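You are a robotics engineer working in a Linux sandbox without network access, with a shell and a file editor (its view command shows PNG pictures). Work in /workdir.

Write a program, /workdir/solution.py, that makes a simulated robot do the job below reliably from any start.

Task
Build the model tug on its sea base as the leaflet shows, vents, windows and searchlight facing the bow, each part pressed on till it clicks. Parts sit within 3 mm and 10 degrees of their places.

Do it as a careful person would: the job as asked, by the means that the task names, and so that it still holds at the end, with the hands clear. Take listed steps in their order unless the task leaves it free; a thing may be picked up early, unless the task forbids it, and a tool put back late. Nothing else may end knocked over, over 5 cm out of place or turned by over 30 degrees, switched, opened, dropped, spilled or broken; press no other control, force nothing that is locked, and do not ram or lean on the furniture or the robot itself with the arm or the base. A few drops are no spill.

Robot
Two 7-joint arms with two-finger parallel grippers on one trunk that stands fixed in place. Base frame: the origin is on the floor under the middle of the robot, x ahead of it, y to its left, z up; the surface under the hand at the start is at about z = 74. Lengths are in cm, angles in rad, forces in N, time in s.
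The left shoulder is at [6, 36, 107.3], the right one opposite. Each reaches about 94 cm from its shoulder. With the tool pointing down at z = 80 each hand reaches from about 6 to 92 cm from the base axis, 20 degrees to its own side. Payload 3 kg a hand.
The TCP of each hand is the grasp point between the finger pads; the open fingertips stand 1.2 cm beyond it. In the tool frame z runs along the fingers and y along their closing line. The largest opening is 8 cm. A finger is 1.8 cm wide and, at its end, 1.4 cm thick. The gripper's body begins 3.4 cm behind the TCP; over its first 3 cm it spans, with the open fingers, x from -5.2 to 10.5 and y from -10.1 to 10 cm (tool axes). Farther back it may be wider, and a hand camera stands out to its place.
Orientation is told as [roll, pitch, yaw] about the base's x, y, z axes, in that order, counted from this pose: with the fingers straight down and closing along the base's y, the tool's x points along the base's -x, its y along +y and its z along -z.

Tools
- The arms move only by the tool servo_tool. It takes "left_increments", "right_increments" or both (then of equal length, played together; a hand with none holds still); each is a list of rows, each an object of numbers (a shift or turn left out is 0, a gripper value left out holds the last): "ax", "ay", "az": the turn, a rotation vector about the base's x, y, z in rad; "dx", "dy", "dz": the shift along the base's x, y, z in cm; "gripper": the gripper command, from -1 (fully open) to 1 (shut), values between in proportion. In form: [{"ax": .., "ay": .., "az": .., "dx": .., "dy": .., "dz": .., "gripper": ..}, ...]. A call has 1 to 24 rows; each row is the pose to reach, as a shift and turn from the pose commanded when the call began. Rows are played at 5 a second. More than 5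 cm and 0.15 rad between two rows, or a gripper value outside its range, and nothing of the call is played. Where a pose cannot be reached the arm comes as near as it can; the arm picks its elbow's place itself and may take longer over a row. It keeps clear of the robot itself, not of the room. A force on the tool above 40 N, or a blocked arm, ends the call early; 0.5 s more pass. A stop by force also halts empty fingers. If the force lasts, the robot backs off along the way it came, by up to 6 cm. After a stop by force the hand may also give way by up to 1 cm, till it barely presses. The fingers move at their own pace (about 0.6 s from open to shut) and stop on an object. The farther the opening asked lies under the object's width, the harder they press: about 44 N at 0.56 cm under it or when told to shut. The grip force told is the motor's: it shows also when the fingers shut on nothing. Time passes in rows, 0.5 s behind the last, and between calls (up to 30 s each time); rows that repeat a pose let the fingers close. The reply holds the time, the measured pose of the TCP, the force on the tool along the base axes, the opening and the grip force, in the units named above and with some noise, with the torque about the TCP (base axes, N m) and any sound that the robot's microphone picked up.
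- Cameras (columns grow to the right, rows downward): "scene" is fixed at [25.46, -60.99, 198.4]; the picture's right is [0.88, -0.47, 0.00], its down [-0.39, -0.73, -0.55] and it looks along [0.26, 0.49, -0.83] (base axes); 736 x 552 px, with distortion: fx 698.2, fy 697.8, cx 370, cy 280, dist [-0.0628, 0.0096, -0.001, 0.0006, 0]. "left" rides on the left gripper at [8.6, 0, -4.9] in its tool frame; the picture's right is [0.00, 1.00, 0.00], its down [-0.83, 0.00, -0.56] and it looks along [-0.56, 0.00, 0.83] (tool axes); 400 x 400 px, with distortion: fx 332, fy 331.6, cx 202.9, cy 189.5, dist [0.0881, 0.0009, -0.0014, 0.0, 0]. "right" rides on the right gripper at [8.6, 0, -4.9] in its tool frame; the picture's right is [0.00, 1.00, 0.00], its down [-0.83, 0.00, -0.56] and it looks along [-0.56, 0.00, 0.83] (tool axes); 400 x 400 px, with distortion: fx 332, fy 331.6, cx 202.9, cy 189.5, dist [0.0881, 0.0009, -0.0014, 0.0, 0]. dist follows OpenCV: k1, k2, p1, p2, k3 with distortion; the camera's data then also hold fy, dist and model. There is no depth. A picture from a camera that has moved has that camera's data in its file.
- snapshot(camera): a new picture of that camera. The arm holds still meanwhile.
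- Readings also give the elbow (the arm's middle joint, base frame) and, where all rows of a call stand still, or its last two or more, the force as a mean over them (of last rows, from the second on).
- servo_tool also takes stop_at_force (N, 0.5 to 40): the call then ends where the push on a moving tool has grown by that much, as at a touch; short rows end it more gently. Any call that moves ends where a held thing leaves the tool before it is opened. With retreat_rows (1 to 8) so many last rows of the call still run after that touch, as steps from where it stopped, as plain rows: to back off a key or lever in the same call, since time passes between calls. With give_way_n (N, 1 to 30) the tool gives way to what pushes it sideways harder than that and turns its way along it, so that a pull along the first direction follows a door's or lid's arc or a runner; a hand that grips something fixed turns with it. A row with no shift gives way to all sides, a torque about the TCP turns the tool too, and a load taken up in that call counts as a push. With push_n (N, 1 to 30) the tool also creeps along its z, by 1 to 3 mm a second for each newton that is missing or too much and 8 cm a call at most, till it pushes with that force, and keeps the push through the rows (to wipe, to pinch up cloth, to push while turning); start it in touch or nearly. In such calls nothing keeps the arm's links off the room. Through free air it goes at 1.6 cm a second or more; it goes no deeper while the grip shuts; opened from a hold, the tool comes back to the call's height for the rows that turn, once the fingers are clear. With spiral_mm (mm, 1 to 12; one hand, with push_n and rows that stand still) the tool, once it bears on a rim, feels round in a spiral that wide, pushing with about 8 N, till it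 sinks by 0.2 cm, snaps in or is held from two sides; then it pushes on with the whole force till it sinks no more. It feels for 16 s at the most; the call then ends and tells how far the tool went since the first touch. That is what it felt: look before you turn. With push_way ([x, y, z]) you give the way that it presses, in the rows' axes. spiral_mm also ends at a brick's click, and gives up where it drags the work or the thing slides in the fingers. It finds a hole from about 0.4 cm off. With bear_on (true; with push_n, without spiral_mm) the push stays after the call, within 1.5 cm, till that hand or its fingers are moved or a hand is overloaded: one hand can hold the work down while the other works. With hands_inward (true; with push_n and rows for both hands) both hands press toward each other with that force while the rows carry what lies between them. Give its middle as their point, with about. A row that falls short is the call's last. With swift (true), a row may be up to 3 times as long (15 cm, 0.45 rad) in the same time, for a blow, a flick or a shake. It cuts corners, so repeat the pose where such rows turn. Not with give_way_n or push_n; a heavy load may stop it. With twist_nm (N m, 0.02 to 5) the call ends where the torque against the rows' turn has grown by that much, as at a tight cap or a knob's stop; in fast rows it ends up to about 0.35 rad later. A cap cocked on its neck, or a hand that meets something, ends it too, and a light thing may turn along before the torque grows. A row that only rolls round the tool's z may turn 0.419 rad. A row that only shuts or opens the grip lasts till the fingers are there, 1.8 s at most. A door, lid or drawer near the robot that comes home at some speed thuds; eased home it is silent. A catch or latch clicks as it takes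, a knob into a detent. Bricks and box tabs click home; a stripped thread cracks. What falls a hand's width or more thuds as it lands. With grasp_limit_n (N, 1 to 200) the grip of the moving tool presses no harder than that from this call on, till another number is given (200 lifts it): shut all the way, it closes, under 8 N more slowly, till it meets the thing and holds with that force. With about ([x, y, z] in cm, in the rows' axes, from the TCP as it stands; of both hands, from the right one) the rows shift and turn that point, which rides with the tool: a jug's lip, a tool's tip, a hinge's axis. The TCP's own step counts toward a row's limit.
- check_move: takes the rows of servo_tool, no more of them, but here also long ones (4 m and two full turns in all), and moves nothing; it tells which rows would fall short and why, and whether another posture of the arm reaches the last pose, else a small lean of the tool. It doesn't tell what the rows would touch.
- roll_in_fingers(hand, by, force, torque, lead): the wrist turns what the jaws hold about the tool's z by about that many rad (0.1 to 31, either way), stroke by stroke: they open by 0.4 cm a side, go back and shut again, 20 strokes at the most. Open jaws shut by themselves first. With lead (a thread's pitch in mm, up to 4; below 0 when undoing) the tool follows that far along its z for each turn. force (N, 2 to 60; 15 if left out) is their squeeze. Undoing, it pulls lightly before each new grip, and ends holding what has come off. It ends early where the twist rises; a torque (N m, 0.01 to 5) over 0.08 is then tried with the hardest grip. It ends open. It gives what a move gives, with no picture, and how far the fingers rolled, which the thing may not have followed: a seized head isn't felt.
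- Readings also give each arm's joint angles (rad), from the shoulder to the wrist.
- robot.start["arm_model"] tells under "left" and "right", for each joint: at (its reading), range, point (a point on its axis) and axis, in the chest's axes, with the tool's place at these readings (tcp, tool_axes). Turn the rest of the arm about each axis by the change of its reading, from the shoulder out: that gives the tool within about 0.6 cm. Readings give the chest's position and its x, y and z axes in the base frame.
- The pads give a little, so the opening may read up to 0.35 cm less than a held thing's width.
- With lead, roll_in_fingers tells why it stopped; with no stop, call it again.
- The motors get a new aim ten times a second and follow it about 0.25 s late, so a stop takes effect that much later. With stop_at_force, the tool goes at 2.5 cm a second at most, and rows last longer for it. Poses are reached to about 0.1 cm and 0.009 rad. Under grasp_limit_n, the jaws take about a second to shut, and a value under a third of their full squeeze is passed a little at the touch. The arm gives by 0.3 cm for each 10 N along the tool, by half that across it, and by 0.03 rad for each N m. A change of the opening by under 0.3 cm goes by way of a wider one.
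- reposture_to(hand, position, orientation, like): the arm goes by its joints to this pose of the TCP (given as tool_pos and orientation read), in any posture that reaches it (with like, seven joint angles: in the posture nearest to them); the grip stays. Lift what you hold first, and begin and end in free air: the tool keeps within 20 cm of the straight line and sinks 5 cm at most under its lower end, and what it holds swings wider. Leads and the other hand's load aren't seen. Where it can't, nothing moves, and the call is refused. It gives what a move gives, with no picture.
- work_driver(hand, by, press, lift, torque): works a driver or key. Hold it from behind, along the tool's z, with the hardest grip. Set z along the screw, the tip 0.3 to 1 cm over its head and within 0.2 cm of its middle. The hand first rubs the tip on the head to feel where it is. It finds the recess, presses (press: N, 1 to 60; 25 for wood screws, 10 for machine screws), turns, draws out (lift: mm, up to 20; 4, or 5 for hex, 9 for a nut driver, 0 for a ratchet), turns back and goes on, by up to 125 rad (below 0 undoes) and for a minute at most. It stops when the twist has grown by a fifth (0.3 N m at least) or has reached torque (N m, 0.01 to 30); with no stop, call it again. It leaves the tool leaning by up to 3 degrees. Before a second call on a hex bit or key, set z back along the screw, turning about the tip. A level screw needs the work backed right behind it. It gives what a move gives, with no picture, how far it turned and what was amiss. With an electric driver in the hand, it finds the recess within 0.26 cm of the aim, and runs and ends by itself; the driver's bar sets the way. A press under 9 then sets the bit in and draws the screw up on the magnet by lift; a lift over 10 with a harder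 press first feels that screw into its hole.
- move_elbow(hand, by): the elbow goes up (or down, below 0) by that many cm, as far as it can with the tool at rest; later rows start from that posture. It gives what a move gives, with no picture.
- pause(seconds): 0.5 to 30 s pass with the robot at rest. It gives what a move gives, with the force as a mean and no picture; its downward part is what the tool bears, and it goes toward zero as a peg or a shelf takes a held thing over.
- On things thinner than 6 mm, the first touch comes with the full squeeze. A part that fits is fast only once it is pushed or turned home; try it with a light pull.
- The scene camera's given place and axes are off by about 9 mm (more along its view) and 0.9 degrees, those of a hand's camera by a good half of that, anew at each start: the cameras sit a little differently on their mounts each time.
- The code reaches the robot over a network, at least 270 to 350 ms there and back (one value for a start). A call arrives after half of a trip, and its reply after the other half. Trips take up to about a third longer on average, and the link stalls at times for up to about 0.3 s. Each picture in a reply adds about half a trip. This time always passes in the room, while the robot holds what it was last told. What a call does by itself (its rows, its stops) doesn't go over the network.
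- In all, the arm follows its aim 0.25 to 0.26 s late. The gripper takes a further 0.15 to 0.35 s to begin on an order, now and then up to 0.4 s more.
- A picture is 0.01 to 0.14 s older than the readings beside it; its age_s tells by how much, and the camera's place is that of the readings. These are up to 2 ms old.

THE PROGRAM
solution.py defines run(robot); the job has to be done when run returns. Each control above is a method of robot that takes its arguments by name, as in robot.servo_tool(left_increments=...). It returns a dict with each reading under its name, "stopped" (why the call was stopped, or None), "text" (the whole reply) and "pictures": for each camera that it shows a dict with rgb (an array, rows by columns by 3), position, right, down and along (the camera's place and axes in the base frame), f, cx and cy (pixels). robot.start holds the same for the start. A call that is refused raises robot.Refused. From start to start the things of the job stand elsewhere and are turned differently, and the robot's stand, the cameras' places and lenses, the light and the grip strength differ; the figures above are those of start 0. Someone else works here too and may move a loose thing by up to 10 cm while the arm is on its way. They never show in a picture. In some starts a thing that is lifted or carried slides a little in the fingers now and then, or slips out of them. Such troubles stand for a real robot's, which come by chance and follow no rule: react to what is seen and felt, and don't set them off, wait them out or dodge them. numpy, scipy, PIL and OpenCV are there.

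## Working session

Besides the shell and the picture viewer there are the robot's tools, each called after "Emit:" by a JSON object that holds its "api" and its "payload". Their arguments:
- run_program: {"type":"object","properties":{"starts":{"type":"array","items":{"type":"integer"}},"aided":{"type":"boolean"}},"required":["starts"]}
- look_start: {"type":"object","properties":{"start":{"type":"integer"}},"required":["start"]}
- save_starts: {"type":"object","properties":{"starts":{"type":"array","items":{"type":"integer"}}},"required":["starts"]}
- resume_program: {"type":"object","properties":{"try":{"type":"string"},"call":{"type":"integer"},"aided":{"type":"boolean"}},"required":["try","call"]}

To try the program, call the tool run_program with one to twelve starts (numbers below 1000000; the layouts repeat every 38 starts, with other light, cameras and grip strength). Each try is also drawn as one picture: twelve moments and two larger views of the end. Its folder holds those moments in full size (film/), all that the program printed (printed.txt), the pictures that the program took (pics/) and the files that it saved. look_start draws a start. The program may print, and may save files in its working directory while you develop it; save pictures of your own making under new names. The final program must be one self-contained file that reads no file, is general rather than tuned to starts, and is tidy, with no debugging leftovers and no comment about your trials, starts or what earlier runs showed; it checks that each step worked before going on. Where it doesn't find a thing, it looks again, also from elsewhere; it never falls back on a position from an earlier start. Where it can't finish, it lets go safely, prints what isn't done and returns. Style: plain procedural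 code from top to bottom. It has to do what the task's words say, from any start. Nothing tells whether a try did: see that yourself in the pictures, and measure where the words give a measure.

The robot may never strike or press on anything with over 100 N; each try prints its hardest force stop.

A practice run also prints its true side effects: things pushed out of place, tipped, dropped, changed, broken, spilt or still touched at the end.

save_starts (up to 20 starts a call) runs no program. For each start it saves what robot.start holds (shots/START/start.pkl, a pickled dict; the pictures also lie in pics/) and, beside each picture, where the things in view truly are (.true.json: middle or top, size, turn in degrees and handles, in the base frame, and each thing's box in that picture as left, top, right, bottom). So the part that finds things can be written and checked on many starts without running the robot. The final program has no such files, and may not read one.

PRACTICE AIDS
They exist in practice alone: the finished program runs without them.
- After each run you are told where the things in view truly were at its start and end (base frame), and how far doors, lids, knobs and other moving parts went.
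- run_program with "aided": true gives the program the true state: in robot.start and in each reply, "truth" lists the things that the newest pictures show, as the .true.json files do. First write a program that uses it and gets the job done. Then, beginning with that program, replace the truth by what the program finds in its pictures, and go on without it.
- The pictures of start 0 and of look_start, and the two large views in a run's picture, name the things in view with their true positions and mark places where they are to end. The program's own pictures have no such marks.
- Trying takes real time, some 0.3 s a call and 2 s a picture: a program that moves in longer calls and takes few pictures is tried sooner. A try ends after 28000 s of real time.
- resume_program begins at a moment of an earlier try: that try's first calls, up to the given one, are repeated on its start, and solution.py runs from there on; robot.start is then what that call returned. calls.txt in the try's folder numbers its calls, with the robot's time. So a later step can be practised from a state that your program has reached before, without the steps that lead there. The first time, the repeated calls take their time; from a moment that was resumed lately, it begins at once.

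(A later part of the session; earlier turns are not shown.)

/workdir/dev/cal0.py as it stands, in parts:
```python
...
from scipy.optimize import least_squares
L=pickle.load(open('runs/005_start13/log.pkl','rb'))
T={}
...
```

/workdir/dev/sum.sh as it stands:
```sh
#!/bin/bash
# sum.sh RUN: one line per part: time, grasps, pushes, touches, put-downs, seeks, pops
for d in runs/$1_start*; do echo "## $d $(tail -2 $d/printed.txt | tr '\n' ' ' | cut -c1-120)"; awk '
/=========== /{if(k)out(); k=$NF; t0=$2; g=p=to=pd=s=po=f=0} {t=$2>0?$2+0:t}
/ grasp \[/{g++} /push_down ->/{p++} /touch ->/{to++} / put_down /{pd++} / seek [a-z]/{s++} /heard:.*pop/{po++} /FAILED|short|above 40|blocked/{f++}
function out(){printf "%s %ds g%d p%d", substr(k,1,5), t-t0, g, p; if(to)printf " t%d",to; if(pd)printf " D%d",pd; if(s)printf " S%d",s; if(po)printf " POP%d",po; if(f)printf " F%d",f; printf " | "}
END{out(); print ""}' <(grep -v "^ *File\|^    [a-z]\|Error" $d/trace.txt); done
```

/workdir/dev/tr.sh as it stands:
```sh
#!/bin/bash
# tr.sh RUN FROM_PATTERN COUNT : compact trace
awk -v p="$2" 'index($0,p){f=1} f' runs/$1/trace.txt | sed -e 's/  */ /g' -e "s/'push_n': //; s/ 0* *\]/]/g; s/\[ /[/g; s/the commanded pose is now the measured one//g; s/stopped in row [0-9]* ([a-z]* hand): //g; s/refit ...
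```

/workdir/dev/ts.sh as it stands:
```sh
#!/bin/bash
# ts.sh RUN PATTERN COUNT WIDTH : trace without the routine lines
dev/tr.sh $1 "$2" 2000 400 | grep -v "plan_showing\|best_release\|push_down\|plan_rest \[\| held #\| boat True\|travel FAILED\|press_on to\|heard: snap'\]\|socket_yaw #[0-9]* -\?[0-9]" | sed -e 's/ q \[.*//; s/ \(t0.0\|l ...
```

Emit:
{"api": "run_program", "payload": {"starts": [20,21,22,23,24,25,26,27,39,42,44,47], "aided": true}}

```text
start 20: the program ran to its end; ended at 1042 s after 367 calls; force stops 0; side effects: none; picture: runs/039_start20/film.png
truly, at the start (base frame, cm): model sea base middle [58.9, -1.8, 75.6], turned 176.0 degrees; model hull middle [87.4, 3.6, 76.0], turned -94.0 degrees; deckhouse middle [85.6, 29.7, 75.5], turned 54.0 degrees; wheelhouse middle [66.1, 11.4, 75.5], turned 36.0 degrees; wheelhouse roof middle [64.8, 23.1, 75.1], turned 92.0 degrees; cowl vent middle [79.0, 5.2, 75.9], turned 116.0 degrees; cowl vent middle [69.2, -20.3, 75.9], turned 97.0 degrees; model smokestack middle [61.8, -29.6, 76.9], turned -56.0 degrees; lifeboat middle [61.8, -20.7, 74.6], turned 14.0 degrees; model winch middle [73.2, -27.1, 75.0], turned 78.0 degrees; model mast middle [82.4, -23.5, 78.8], turned -176.0 degrees; model buoy middle [59.2, 13.6, 75.9], turned -90.0 degrees; pointer knob middle [66.2, -40.0, 75.0], turned -55.0 degrees; small green-based valve middle [74.1, -39.1, 77.5], turned -110.0 degrees; pointer knob middle [66.2, -46.6, 75.0], turned -115.0 degrees; small green-based valve middle [74.1, -45.5, 77.5], turned -60.0 degrees
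truly, at the end (base frame, cm): model sea base middle [58.8, -1.7, 75.6], turned 176.0 degrees; model hull middle [58.8, -2.9, 78.4], turned 176.0 degrees; deckhouse middle [58.8, -2.9, 81.0], turned 176.0 degrees; wheelhouse middle [53.8, -2.6, 83.2], turned 176.0 degrees; wheelhouse roof middle [53.8, -2.6, 85.4], turned 177.0 degrees; cowl vent middle [60.9, -4.1, 83.6], turned 177.0 degrees; cowl vent middle [61.0, -2.0, 83.6], turned 176.0 degrees; model smokestack middle [57.8, -2.9, 84.6], turned 176.0 degrees; lifeboat middle [63.8, -3.3, 82.3], turned -4.0 degrees; model winch middle [68.5, -3.5, 80.5], turned 177.0 degrees; model mast middle [49.7, -2.4, 84.3], turned 177.0 degrees; model buoy middle [49.9, 3.1, 78.3], turned -4.0 degrees; red speaker capsule middle [58.8, 50.0, 74.8], turned -90.0 degrees; radio module middle [58.5, 58.5, 74.6], turned -110.0 degrees; pointer knob middle [66.2, -46.6, 75.0], turned -115.0 degrees; pointer knob middle [66.2, -40.0, 75.0], turned -55.0 degrees
heard 11 snap 0 pop

start 21: the program ran to its end; ended at 994 s after 379 calls; force stops 0; side effects: none; picture: runs/039_start21/film.png
truly, at the start (base frame, cm): model sea base middle [64.9, 8.6, 75.6], turned -90.0 degrees; model hull middle [77.5, 8.0, 76.0], turned -88.0 degrees; deckhouse middle [64.3, 42.8, 75.5], turned 137.0 degrees; wheelhouse middle [39.8, 29.9, 75.5], turned -124.0 degrees; wheelhouse roof middle [38.9, 16.5, 75.1], turned -93.0 degrees; cowl vent middle [52.2, -24.2, 75.9], turned -180.0 degrees; cowl vent middle [58.9, -23.4, 75.9], turned -120.0 degrees; model smokestack middle [75.4, -15.9, 76.9], turned 27.0 degrees; lifeboat middle [67.3, -22.5, 74.6], turned -31.0 degrees; model winch middle [46.4,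 9.2, 75.0], turned 96.0 degrees; model mast middle [46.1, -8.4, 78.8], turned 144.0 degrees; model buoy middle [80.8, 36.6, 75.9], turned -98.0 degrees; black-based power valve middle [70.1, -34.1, 79.6], turned -125.0 degrees; small green-based valve middle [64.1, -34.1, 77.5], turned -110.0 degrees; baffle ring middle [59.0, 56.0, 74.8], turned -90.0 degrees; black-based power valve middle [76.5, -34.1, 79.6], turned -65.0 degrees
truly, at the end (base frame, cm): model sea base middle [64.8, 8.6, 75.6], turned -90.0 degrees; model hull middle [66.0, 8.6, 78.4], turned -90.0 degrees; deckhouse middle [66.0, 8.6, 81.0], turned -91.0 degrees; wheelhouse middle [66.0, 3.6, 83.2], turned -91.0 degrees; wheelhouse roof middle [66.0, 3.6, 85.4], turned -91.0 degrees; cowl vent middle [65.0, 10.8, 83.6], turned -86.0 degrees; cowl vent middle [67.1, 10.8, 83.6], turned -91.0 degrees; model smokestack middle [66.0, 7.6, 84.6], turned 89.0 degrees; lifeboat middle [66.1, 13.7, 82.3], turned 90.0 degrees; model winch middle [66.1, 18.4, 80.5], turned 89.0 degrees; model mast middle [66.0, -0.5, 84.3], turned -91.0 degrees; model buoy middle [60.5, -0.6, 78.3], turned -91.0 degrees; red speaker capsule middle [48.8, 55.0, 74.8], turned -90.0 degrees; pointer knob middle [56.2, -41.6, 75.0], turned -115.0 degrees; pilot lens middle [56.2, -47.8, 75.1], turned 90.0 degrees; pointer knob middle [56.2, -35.0, 75.0], turned -55.0 degrees
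heard 12 snap 1 pop

start 22: the program ran to its end; ended at 934 s after 346 calls; force stops 0; side effects: none; picture: runs/039_start22/film.png
truly, at the start (base frame, cm): model sea base middle [61.2, -7.2, 75.6], turned -91.0 degrees; model hull middle [78.7, -7.1, 76.0], turned -87.0 degrees; deckhouse middle [75.8, 20.6, 75.5], turned -130.0 degrees; wheelhouse middle [43.4, 5.1, 75.5], turned -162.0 degrees; wheelhouse roof middle [57.0, 24.3, 75.1], turned 81.0 degrees; cowl vent middle [66.1, -32.5, 75.9], turned -99.0 degrees; cowl vent middle [72.4, -29.1, 75.9], turned -139.0 degrees; model smokestack middle [48.8, -40.2, 76.9], turned 93.0 degrees; lifeboat middle [57.6, -28.6, 74.6], turned 43.0 degrees; model winch middle [48.9, -3.6, 75.0], turned 119.0 degrees; model mast middle [76.3, -32.8, 78.8], turned 104.0 degrees; model buoy middle [66.7, 14.1, 75.9], turned 136.0 degrees; baffle ring middle [59.0, 41.0, 74.8], turned -90.0 degrees; ear pad middle [71.5, 41.5, 75.3], turned -90.0 degrees; red speaker capsule middle [48.8, 40.0, 74.8], turned -90.0 degrees; pointer knob middle [56.2, -50.0, 75.0], turned -55.0 degrees
truly, at the end (base frame, cm): model sea base middle [61.2, -7.2, 75.6], turned -91.0 degrees; model hull middle [62.4, -7.3, 78.4], turned -91.0 degrees; deckhouse middle [62.4, -7.3, 81.0], turned -92.0 degrees; wheelhouse middle [62.2, -12.3, 83.2], turned -92.0 degrees; wheelhouse roof middle [62.2, -12.3, 85.4], turned -92.0 degrees; cowl vent middle [63.5, -5.1, 83.6], turned -91.0 degrees; cowl vent middle [61.4, -5.0, 83.6], turned -90.0 degrees; model smokestack middle [62.3, -8.3, 84.6], turned -91.0 degrees; lifeboat middle [62.5, -2.2, 82.3], turned 88.0 degrees; model winch middle [62.6, 2.5,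 80.5], turned 88.0 degrees; model mast middle [62.1, -16.4, 84.3], turned -91.0 degrees; model buoy middle [56.7, -16.3, 78.3], turned -92.0 degrees; headband cushion middle [48.0, 59.9, 75.3], turned -84.0 degrees; pointer knob middle [56.2, -50.0, 75.0], turned -55.0 degrees; pointer knob middle [56.2, -56.6, 75.0], turned -115.0 degrees; small green-based valve middle [64.1, -49.1, 77.5], turned -110.0 degrees
heard 11 snap 0 pop

start 23: the program ran to its end; ended at 2002 s after 653 calls; force stops 0; side effects: wj tug vent1 is still touched; picture: runs/039_start23/film.png
truly, at the start (base frame, cm): model sea base middle [58.4, 10.8, 75.6], turned -40.0 degrees; model hull middle [82.4, 6.8, 76.0], turned -88.0 degrees; deckhouse middle [82.1, 37.6, 75.5], turned -83.0 degrees; wheelhouse middle [55.8, 34.6, 75.5], turned 40.0 degrees; wheelhouse roof middle [66.2, 33.3, 75.1], turned 83.0 degrees; cowl vent middle [62.7, -9.9, 75.9], turned 8.0 degrees; cowl vent middle [56.7, -26.1, 75.9], turned 88.0 degrees; model smokestack middle [74.3, -9.3, 76.9], turned 127.0 degrees; lifeboat middle [68.0, -11.0, 74.6], turned 136.0 degrees; model winch middle [75.6, -18.0, 75.0], turned -140.0 degrees; model mast middle [56.0, -8.9, 78.8], turned -94.0 degrees; model buoy middle [63.4, 40.4, 75.9], turned 1.0 degrees; small green-based valve middle [69.1, -34.1, 77.5], turned -110.0 degrees; pointer knob middle [61.2, -35.0, 75.0], turned -55.0 degrees; black-based power valve middle [75.1, -34.1, 79.6], turned -125.0 degrees; small green-based valve middle [69.1, -40.5, 77.5], turned -60.0 degrees
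truly, at the end (base frame, cm): model sea base middle [50.7, 15.9, 75.6], turned -39.0 degrees; model hull middle [51.4, 16.8, 78.4], turned -39.0 degrees; deckhouse middle [51.4, 16.8, 81.0], turned -39.0 degrees; wheelhouse middle [55.8, 34.6, 75.5], turned 40.0 degrees; wheelhouse roof middle [66.2, 33.3, 75.1], turned 83.0 degrees; cowl vent middle [50.4, 19.0, 83.6], turned -37.0 degrees; cowl vent middle [56.5, -26.2, 89.4], turned 86.0 degrees; model smokestack middle [74.3, -9.3, 76.9], turned 127.0 degrees; lifeboat middle [68.0, -11.0, 74.6], turned 136.0 degrees; model winch middle [75.6, -18.0, 75.0], turned -140.0 degrees; model mast middle [56.0, -8.9, 78.8], turned -94.0 degrees; model buoy middle [63.4, 40.4, 75.9], turned 1.0 degrees; pointer knob middle [61.2, -35.0, 75.0], turned -55.0 degrees; small green-based valve middle [69.1, -34.1, 77.5], turned -110.0 degrees; pointer knob middle [61.2, -41.6, 75.0], turned -115.0 degrees; black-based power valve middle [75.1, -34.1, 79.6], turned -125.0 degrees
CRASH
heard 3 snap 0 pop

start 24: the program ran to its end; ended at 1996 s after 738 calls; force stops 0; side effects: none; picture: runs/039_start24/film.png
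truly, at the start (base frame, cm): model sea base middle [58.5, 3.3, 75.6], turned 13.0 degrees; model hull middle [82.2, -1.5, 76.0], turned -90.0 degrees; deckhouse middle [73.9, 26.8, 75.5], turned -176.0 degrees; wheelhouse middle [67.1, 19.8, 75.5], turned -95.0 degrees; wheelhouse roof middle [55.7, 22.6, 75.1], turned 12.0 degrees; cowl vent middle [66.5, -23.6, 75.9], turned 131.0 degrees; cowl vent middle [73.9, -31.1, 75.9], turned -97.0 degrees; model smokestack middle [77.9, -21.4, 76.9], turned -24.0 degrees; lifeboat middle [56.2, -31.7, 74.6], turned -174.0 degrees; model winch middle [72.6, -26.2, 75.0], turned -43.0 degrees; model mast middle [84.9, -34.8, 78.8], turned -72.0 degrees; model buoy middle [75.4, 19.9, 75.9], turned 14.0 degrees; small green-based valve middle [69.1, -44.1, 77.5], turned -110.0 degrees; pointer knob middle [61.2, -45.0, 75.0], turned -55.0 degrees; black-based power valve middle [75.1, -44.1, 79.6], turned -125.0 degrees; small green-based valve middle [69.1, -50.5, 77.5], turned -60.0 degrees
truly, at the end (base frame, cm): model sea base middle [58.4, 3.2, 75.6], turned 13.0 degrees; model hull middle [58.2, 4.4, 78.4], turned 13.0 degrees; deckhouse middle [58.2, 4.4, 81.0], turned 13.0 degrees; wheelhouse middle [63.0, 5.5, 83.2], turned 13.0 degrees; wheelhouse roof middle [63.0, 5.5, 85.4], turned 13.0 degrees; cowl vent middle [56.3, 2.9, 83.6], turned 13.0 degrees; cowl vent middle [55.8, 5.0, 83.6], turned 13.0 degrees; model smokestack middle [59.2, 4.6, 84.6], turned 12.0 degrees; lifeboat middle [53.2, 3.3, 82.3], turned 13.0 degrees; model winch middle [48.6, 2.2, 80.5], turned 12.0 degrees; model mast middle [67.1, 6.4, 84.3], turned 12.0 degrees; model buoy middle [68.4, 1.1, 78.3], turned 12.0 degrees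; red speaker capsule middle [53.8, 45.0, 74.8], turned -90.0 degrees; radio module middle [53.5, 53.5, 74.6], turned -110.0 degrees; pointer knob middle [61.2, -45.0, 75.0], turned -55.0 degrees; pointer knob middle [61.2, -51.6, 75.0], turned -115.0 degrees
Not done: a joint has not clicked.
heard 11 snap 2 pop

start 25: the program ran to its end; ended at 1045 s after 386 calls; force stops 0; side effects: none; picture: runs/039_start25/film.png
truly, at the start (base frame, cm): model sea base middle [67.6, 3.1, 75.6], turned -89.0 degrees; model hull middle [81.3, -0.9, 76.0], turned 92.0 degrees; deckhouse middle [79.1, 27.9, 75.5], turned -165.0 degrees; wheelhouse middle [57.9, 25.7, 75.5], turned 60.0 degrees; wheelhouse roof middle [63.4, 35.8, 75.1], turned 105.0 degrees; cowl vent middle [81.6, -17.7, 75.9], turned 84.0 degrees; cowl vent middle [45.2, -6.7, 75.9], turned 83.0 degrees; model smokestack middle [56.4, 0.6, 76.9], turned -116.0 degrees; lifeboat middle [73.0, -23.0, 74.6], turned 21.0 degrees; model winch middle [55.9, -21.6, 75.0], turned 126.0 degrees; model mast middle [65.5, -23.5, 78.8], turned -96.0 degrees; model buoy middle [63.8, 27.2, 75.9], turned -126.0 degrees; red speaker capsule middle [53.8, 50.0, 74.8], turned -90.0 degrees; baffle ring middle [64.0, 51.0, 74.8], turned -90.0 degrees; small green-based valve middle [69.1, -39.1, 77.5], turned -110.0 degrees; pointer knob middle [61.2, -40.0, 75.0], turned -55.0 degrees
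truly, at the end (base frame, cm): model sea base middle [67.5, 3.1, 75.6], turned -89.0 degrees; model hull middle [68.7, 3.1, 78.4], turned -89.0 degrees; deckhouse middle [68.7, 3.1, 81.0], turned -90.0 degrees; wheelhouse middle [68.8, -1.9, 83.2], turned -90.0 degrees; wheelhouse roof middle [68.8, -1.9, 85.4], turned -91.0 degrees; cowl vent middle [67.7, 5.3, 83.6], turned -91.0 degrees; model smokestack middle [68.7, 2.1, 84.6], turned 179.0 degrees; lifeboat middle [68.7, 8.2, 82.3], turned -89.0 degrees; model winch middle [68.6, 12.9, 80.5], turned 91.0 degrees; model mast middle [68.8, -6.0, 84.3], turned -89.0 degrees; model buoy middle [63.3, -6.1, 78.3], turned 89.0 degrees; pointer knob middle [61.2, -46.6, 75.0], turned -115.0 degrees; pointer knob middle [61.2, -40.0, 75.0], turned -55.0 degrees; pilot lens middle [61.2, -52.8, 75.1], turned 90.0 degrees; baffle ring middle [64.0, 51.0, 74.8], turned -90.0 degrees; small green-based valve middle [69.1, -45.5, 77.5], turned -60.0 degrees
heard 13 snap 2 pop

start 26: the program ran to its end; ended at 848 s after 317 calls; force stops 0; side effects: none; picture: runs/039_start26/film.png
truly, at the start (base frame, cm): model sea base middle [47.2, -10.0, 75.6], turned 19.0 degrees; model hull middle [77.0, -6.4, 76.0], turned -93.0 degrees; deckhouse middle [73.8, 20.2, 75.5], turned 165.0 degrees; wheelhouse middle [39.5, 11.6, 75.5], turned -154.0 degrees; wheelhouse roof middle [52.7, 5.8, 75.1], turned 88.0 degrees; cowl vent middle [69.8, -27.5, 75.9], turned 108.0 degrees; cowl vent middle [57.1, -27.3, 75.9], turned -48.0 degrees; model smokestack middle [69.8, -38.2, 76.9], turned -10.0 degrees; lifeboat middle [62.9, -29.0, 74.6], turned 150.0 degrees; model winch middle [73.9, -26.2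, 75.0], turned -151.0 degrees; model mast middle [50.5, -30.7, 78.8], turned 84.0 degrees; model buoy middle [78.8, 10.7, 75.9], turned -122.0 degrees; pointer knob middle [56.2, -50.0, 75.0], turned -55.0 degrees; small green-based valve middle [64.1, -49.1, 77.5], turned -110.0 degrees; pointer knob middle [56.2, -56.6, 75.0], turned -115.0 degrees; small green-based valve middle [64.1, -55.5, 77.5], turned -60.0 degrees
truly, at the end (base frame, cm): model sea base middle [47.1, -10.0, 75.6], turned 19.0 degrees; model hull middle [46.7, -8.9, 78.4], turned 19.0 degrees; deckhouse middle [46.7, -8.9, 81.0], turned 18.0 degrees; wheelhouse middle [51.5, -7.3, 83.2], turned 19.0 degrees; wheelhouse roof middle [51.5, -7.3, 85.4], turned 19.0 degrees; cowl vent middle [45.0, -10.6, 83.6], turned 18.0 degrees; cowl vent middle [44.3, -8.6, 83.6], turned 17.0 degrees; model smokestack middle [47.7, -8.5, 84.6], turned -161.0 degrees; lifeboat middle [41.9, -10.5, 82.3], turned 19.0 degrees; model winch middle [37.5, -12.0, 80.5], turned -162.0 degrees; model mast middle [55.4, -5.9, 84.3], turned 18.0 degrees; model buoy middle [57.2, -11.1, 78.3], turned 18.0 degrees; pointer knob middle [56.2, -50.0, 75.0], turned -55.0 degrees; baffle ring middle [59.0, 41.0, 74.8], turned -90.0 degrees; pointer knob middle [56.2, -56.6, 75.0], turned -115.0 degrees; small green-based valve middle [64.1, -49.1, 77.5], turned -110.0 degrees
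heard 11 snap 0 pop

start 27: the program ran to its end; ended at 900 s after 334 calls; force stops 0; side effects: none; picture: runs/039_start27/film.png
truly, at the start (base frame, cm): model sea base middle [57.8, 5.5, 75.6], turned -90.0 degrees; model hull middle [77.4, 8.2, 76.0], turned -91.0 degrees; deckhouse middle [73.6, 34.8, 75.5], turned -1.0 degrees; wheelhouse middle [69.6, 24.5, 75.5], turned -31.0 degrees; wheelhouse roof middle [49.9, 32.0, 75.1], turned 135.0 degrees; cowl vent middle [70.8, 3.3, 75.9], turned -12.0 degrees; cowl vent middle [66.1, -20.6, 75.9], turned 157.0 degrees; model smokestack middle [72.7, -18.8, 76.9], turned 0.0 degrees; lifeboat middle [47.0, -17.4, 74.6], turned 110.0 degrees; model winch middle [77.6, -32.8, 75.0], turned -131.0 degrees; model mast middle [61.5, -33.4, 78.8], turned -102.0 degrees; model buoy middle [57.5, 32.1, 75.9], turned 40.0 degrees; small green-based valve middle [64.1, -39.1, 77.5], turned -110.0 degrees; pointer knob middle [56.2, -40.0, 75.0], turned -55.0 degrees; black-based power valve middle [70.1, -39.1, 79.6], turned -125.0 degrees; small green-based valve middle [64.1, -45.5, 77.5], turned -60.0 degrees
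truly, at the end (base frame, cm): model sea base middle [57.7, 5.5, 75.6], turned -90.0 degrees; model hull middle [58.9, 5.5, 78.4], turned -90.0 degrees; deckhouse middle [58.9, 5.5, 81.0], turned -90.0 degrees; wheelhouse middle [58.9, 0.5, 83.2], turned -91.0 degrees; wheelhouse roof middle [58.9, 0.5, 85.4], turned -90.0 degrees; cowl vent middle [57.9, 7.7, 83.6], turned -93.0 degrees; model smokestack middle [58.9, 4.5, 84.6], turned -90.0 degrees; model mast middle [58.9, -3.6, 84.3], turned 89.0 degrees; model buoy middle [53.4, -3.7, 78.3], turned 0.0 degrees; red speaker capsule middle [48.8, 50.0, 74.8], turned -90.0 degrees; pointer knob middle [56.2, -46.6, 75.0], turned -115.0 degrees; pointer knob middle [56.2, -40.0, 75.0], turned -55.0 degrees; pilot lens middle [56.2, -52.8, 75.1], turned 90.0 degrees; baffle ring middle [59.0, 51.0, 74.8], turned -90.0 degrees; small green-based valve middle [64.1, -45.5, 77.5], turned -60.0 degrees; small green-based valve middle [64.1, -39.1, 77.5], turned -110.0 degrees
heard 12 snap 1 pop

start 39: the program ran to its end; ended at 957 s after 366 calls; force stops 0; side effects: none; picture: runs/039_start39/film.png
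truly, at the start (base frame, cm): model sea base middle [49.2, -11.6, 75.6], turned -89.0 degrees; model hull middle [77.0, -5.6, 76.0], turned -93.0 degrees; deckhouse middle [49.4, 15.5, 75.5], turned -42.0 degrees; wheelhouse middle [70.0, -5.1, 75.5], turned -87.0 degrees; wheelhouse roof middle [63.7, 5.7, 75.1], turned 79.0 degrees; cowl vent middle [71.9, -41.6, 75.9], turned 99.0 degrees; cowl vent middle [60.7, -23.2, 75.9], turned 66.0 degrees; model smokestack middle [61.6, -39.0, 76.9], turned -169.0 degrees; lifeboat middle [79.3, -31.9, 74.6], turned -75.0 degrees; model winch middle [75.6, -24.8, 75.0], turned -165.0 degrees; model mast middle [61.9, -10.7, 78.8], turned -45.0 degrees; model buoy middle [64.0, 26.7, 75.9], turned -98.0 degrees; small green-based valve middle [64.1, -49.1, 77.5], turned -110.0 degrees; pointer knob middle [56.2, -50.0, 75.0], turned -55.0 degrees; black-based power valve middle [70.1, -49.1, 79.6], turned -125.0 degrees; small green-based valve middle [64.1, -55.5, 77.5], turned -60.0 degrees
truly, at the end (base frame, cm): model sea base middle [49.0, -11.5, 75.6], turned -89.0 degrees; model hull middle [50.2, -11.5, 78.4], turned -89.0 degrees; deckhouse middle [50.2, -11.5, 81.0], turned -89.0 degrees; wheelhouse middle [50.3, -16.5, 83.2], turned -89.0 degrees; wheelhouse roof middle [50.3, -16.5, 85.4], turned -89.0 degrees; cowl vent middle [51.2, -9.3, 83.6], turned -86.0 degrees; cowl vent middle [49.1, -9.3, 83.6], turned -91.0 degrees; model smokestack middle [50.2, -12.5, 84.6], turned 1.0 degrees; lifeboat middle [50.1, -6.4, 82.3], turned 91.0 degrees; model winch middle [50.0, -1.7, 80.5], turned 91.0 degrees; model mast middle [50.4, -20.6, 84.3], turned 91.0 degrees; model buoy middle [44.9, -20.8,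 78.3], turned 2.0 degrees; red speaker capsule middle [48.8, 40.0, 74.8], turned -90.0 degrees; radio module middle [48.5, 48.5, 74.6], turned -110.0 degrees; headband cushion middle [47.9, 60.0, 75.3], turned -84.0 degrees; pointer knob middle [56.2, -50.0, 75.0], turned -55.0 degrees
heard 14 snap 3 pop

start 42: the program ran to its end; ended at 921 s after 352 calls; force stops 0; side effects: none; picture: runs/039_start42/film.png
truly, at the start (base frame, cm): model sea base middle [53.9, -1.5, 75.6], turned -60.0 degrees; model hull middle [76.3, -2.8, 76.0], turned -90.0 degrees; deckhouse middle [63.2, 22.3, 75.5], turned -167.0 degrees; wheelhouse middle [45.9, 23.0, 75.5], turned -142.0 degrees; wheelhouse roof middle [54.3, 31.3, 75.1], turned 58.0 degrees; cowl vent middle [48.4, -30.6, 75.9], turned -16.0 degrees; cowl vent middle [59.7, -31.0, 75.9], turned 37.0 degrees; model smokestack middle [68.0, -24.0, 76.9], turned 97.0 degrees; lifeboat middle [55.9, -24.2, 74.6], turned 116.0 degrees; model winch middle [76.7, -28.1, 75.0], turned 146.0 degrees; model mast middle [91.5, -24.1, 78.8], turned 138.0 degrees; model buoy middle [80.9, 25.0, 75.9], turned 80.0 degrees; pointer knob middle [56.2, -40.0, 75.0], turned -55.0 degrees; small green-based valve middle [64.1, -39.1, 77.5], turned -110.0 degrees; model leaflet middle [93.4, 3.0, 91.3], turned -90.0 degrees; pointer knob middle [56.2, -46.6, 75.0], turned -115.0 degrees
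truly, at the end (base frame, cm): model sea base middle [53.8, -1.5, 75.6], turned -60.0 degrees; model hull middle [54.9, -0.9, 78.4], turned -60.0 degrees; deckhouse middle [54.9, -0.9, 81.0], turned -60.0 degrees; wheelhouse middle [57.4, -5.3, 83.2], turned -60.0 degrees; wheelhouse roof middle [57.4, -5.3, 85.4], turned -60.0 degrees; cowl vent middle [52.9, 0.4, 83.6], turned -62.0 degrees; cowl vent middle [54.7, 1.5, 83.6], turned -60.0 degrees; model smokestack middle [55.4, -1.8, 84.6], turned 120.0 degrees; lifeboat middle [52.3, 3.5, 82.3], turned 121.0 degrees; model winch middle [49.9, 7.5, 80.5], turned 120.0 degrees; model mast middle [59.4, -8.8, 84.3], turned -60.0 degrees; model buoy middle [54.7, -11.7, 78.3], turned 120.0 degrees; red speaker capsule middle [48.8, 50.0, 74.8], turned -90.0 degrees; pointer knob middle [56.2, -46.6, 75.0], turned -115.0 degrees; pointer knob middle [56.2, -40.0, 75.0], turned -55.0 degrees; radio module middle [48.5, 58.5, 74.6], turned -110.0 degrees
heard 11 snap 0 pop

start 44: the program ran to its end; ended at 1362 s after 482 calls; force stops 0; side effects: none; picture: runs/039_start44/film.png
truly, at the start (base frame, cm): model sea base middle [49.5, 3.8, 75.6], turned 147.0 degrees; model hull middle [74.8, 9.9, 76.0], turned -92.0 degrees; deckhouse middle [61.3, 30.4, 75.5], turned -173.0 degrees; wheelhouse middle [65.2, 23.3, 75.5], turned 170.0 degrees; wheelhouse roof middle [47.0, 27.2, 75.1], turned -38.0 degrees; cowl vent middle [72.3, -30.4, 75.9], turned -55.0 degrees; cowl vent middle [62.6, -17.7, 75.9], turned 18.0 degrees; model smokestack middle [57.1, -17.5, 76.9], turned 119.0 degrees; lifeboat middle [45.6, -24.1, 74.6], turned -108.0 degrees; model winch middle [77.0,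 -12.4, 75.0], turned -176.0 degrees; model mast middle [60.7, -22.8, 78.8], turned -133.0 degrees; model buoy middle [82.1, 29.1, 75.9], turned 98.0 degrees; pointer knob middle [56.2, -40.0, 75.0], turned -55.0 degrees; small green-based valve middle [64.1, -39.1, 77.5], turned -110.0 degrees; black-based power valve middle [70.1, -39.1, 79.6], turned -125.0 degrees; pointer knob middle [56.2, -46.6, 75.0], turned -115.0 degrees
truly, at the end (base frame, cm): model sea base middle [49.4, 3.8, 75.6], turned 147.0 degrees; model hull middle [48.8, 2.8, 78.4], turned 147.0 degrees; deckhouse middle [48.8, 2.8, 81.0], turned 146.0 degrees; wheelhouse roof middle [44.6, 5.5, 85.4], turned 146.0 degrees; cowl vent middle [51.2, 2.4, 83.6], turned 146.0 degrees; cowl vent middle [50.0, 0.7, 83.6], turned 151.0 degrees; model smokestack middle [48.0, 3.3, 84.6], turned 147.0 degrees; lifeboat middle [53.0, 0.0, 82.3], turned 147.0 degrees; model winch middle [57.0, -2.6, 80.5], turned -33.0 degrees; model mast middle [41.2, 7.8, 84.3], turned 148.0 degrees; model buoy middle [44.1, 12.4, 78.3], turned -31.0 degrees; red speaker capsule middle [48.8, 50.0, 74.8], turned -90.0 degrees; pointer knob middle [56.2, -46.6, 75.0], turned -115.0 degrees; pointer knob middle [56.2, -40.0, 75.0], turned -55.0 degrees; pilot lens middle [56.2, -52.8, 75.1], turned 90.0 degrees; baffle ring middle [59.0, 51.0, 74.8], turned -90.0 degrees
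heard 12 snap 1 pop

start 47: the program ran to its end; ended at 890 s after 332 calls; force stops 0; side effects: none; picture: runs/039_start47/film.png
truly, at the start (base frame, cm): model sea base middle [61.8, 9.2, 75.6], turned -90.0 degrees; model hull middle [76.5, 1.7, 76.0], turned -80.0 degrees; deckhouse middle [64.3, 39.5, 75.5], turned -110.0 degrees; wheelhouse middle [47.7, 34.0, 75.5], turned 158.0 degrees; wheelhouse roof middle [46.0, 23.7, 75.1], turned -77.0 degrees; cowl vent middle [47.6, 8.0, 75.9], turned 95.0 degrees; cowl vent middle [43.0, 0.7, 75.9], turned -3.0 degrees; model smokestack middle [54.2, -10.8, 76.9], turned -75.0 degrees; lifeboat middle [49.8, 11.5, 74.6], turned -166.0 degrees; model winch middle [67.6, -14.9, 75.0], turned -112.0 degrees; model mast middle [79.9, -25.2, 78.8], turned -133.0 degrees; model buoy middle [79.0, 30.5, 75.9], turned 123.0 degrees; small green-based valve middle [64.1, -34.1, 77.5], turned -110.0 degrees; black-based power valve middle [70.1, -34.1, 79.6], turned -125.0 degrees; pointer knob middle [56.2, -35.0, 75.0], turned -55.0 degrees; black-based power valve middle [76.5, -34.1, 79.6], turned -65.0 degrees
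truly, at the end (base frame, cm): model sea base middle [61.7, 9.2, 75.6], turned -90.0 degrees; model hull middle [62.9, 9.2, 78.4], turned -91.0 degrees; deckhouse middle [62.9, 9.2, 81.0], turned -91.0 degrees; wheelhouse middle [62.8, 4.2, 83.2], turned -90.0 degrees; wheelhouse roof middle [62.8, 4.2, 85.4], turned -90.0 degrees; cowl vent middle [64.0, 11.4, 83.6], turned -89.0 degrees; cowl vent middle [61.9, 11.4, 83.6], turned -91.0 degrees; model smokestack middle [62.9, 8.2, 84.6], turned 1.0 degrees; lifeboat middle [63.0, 14.3, 82.3], turned 90.0 degrees; model winch middle [63.0, 19.0, 80.5], turned -90.0 degrees; model mast middle [62.8, 0.1, 84.3], turned 88.0 degrees; model buoy middle [57.3, 0.0, 78.3], turned -176.0 degrees; red speaker capsule middle [48.8, 55.0, 74.8], turned -90.0 degrees; pointer knob middle [56.2, -41.6, 75.0], turned -115.0 degrees; pilot lens middle [56.2, -47.8, 75.1], turned 90.0 degrees; pointer knob middle [56.2, -35.0, 75.0], turned -55.0 degrees
heard 11 snap 0 pop
```

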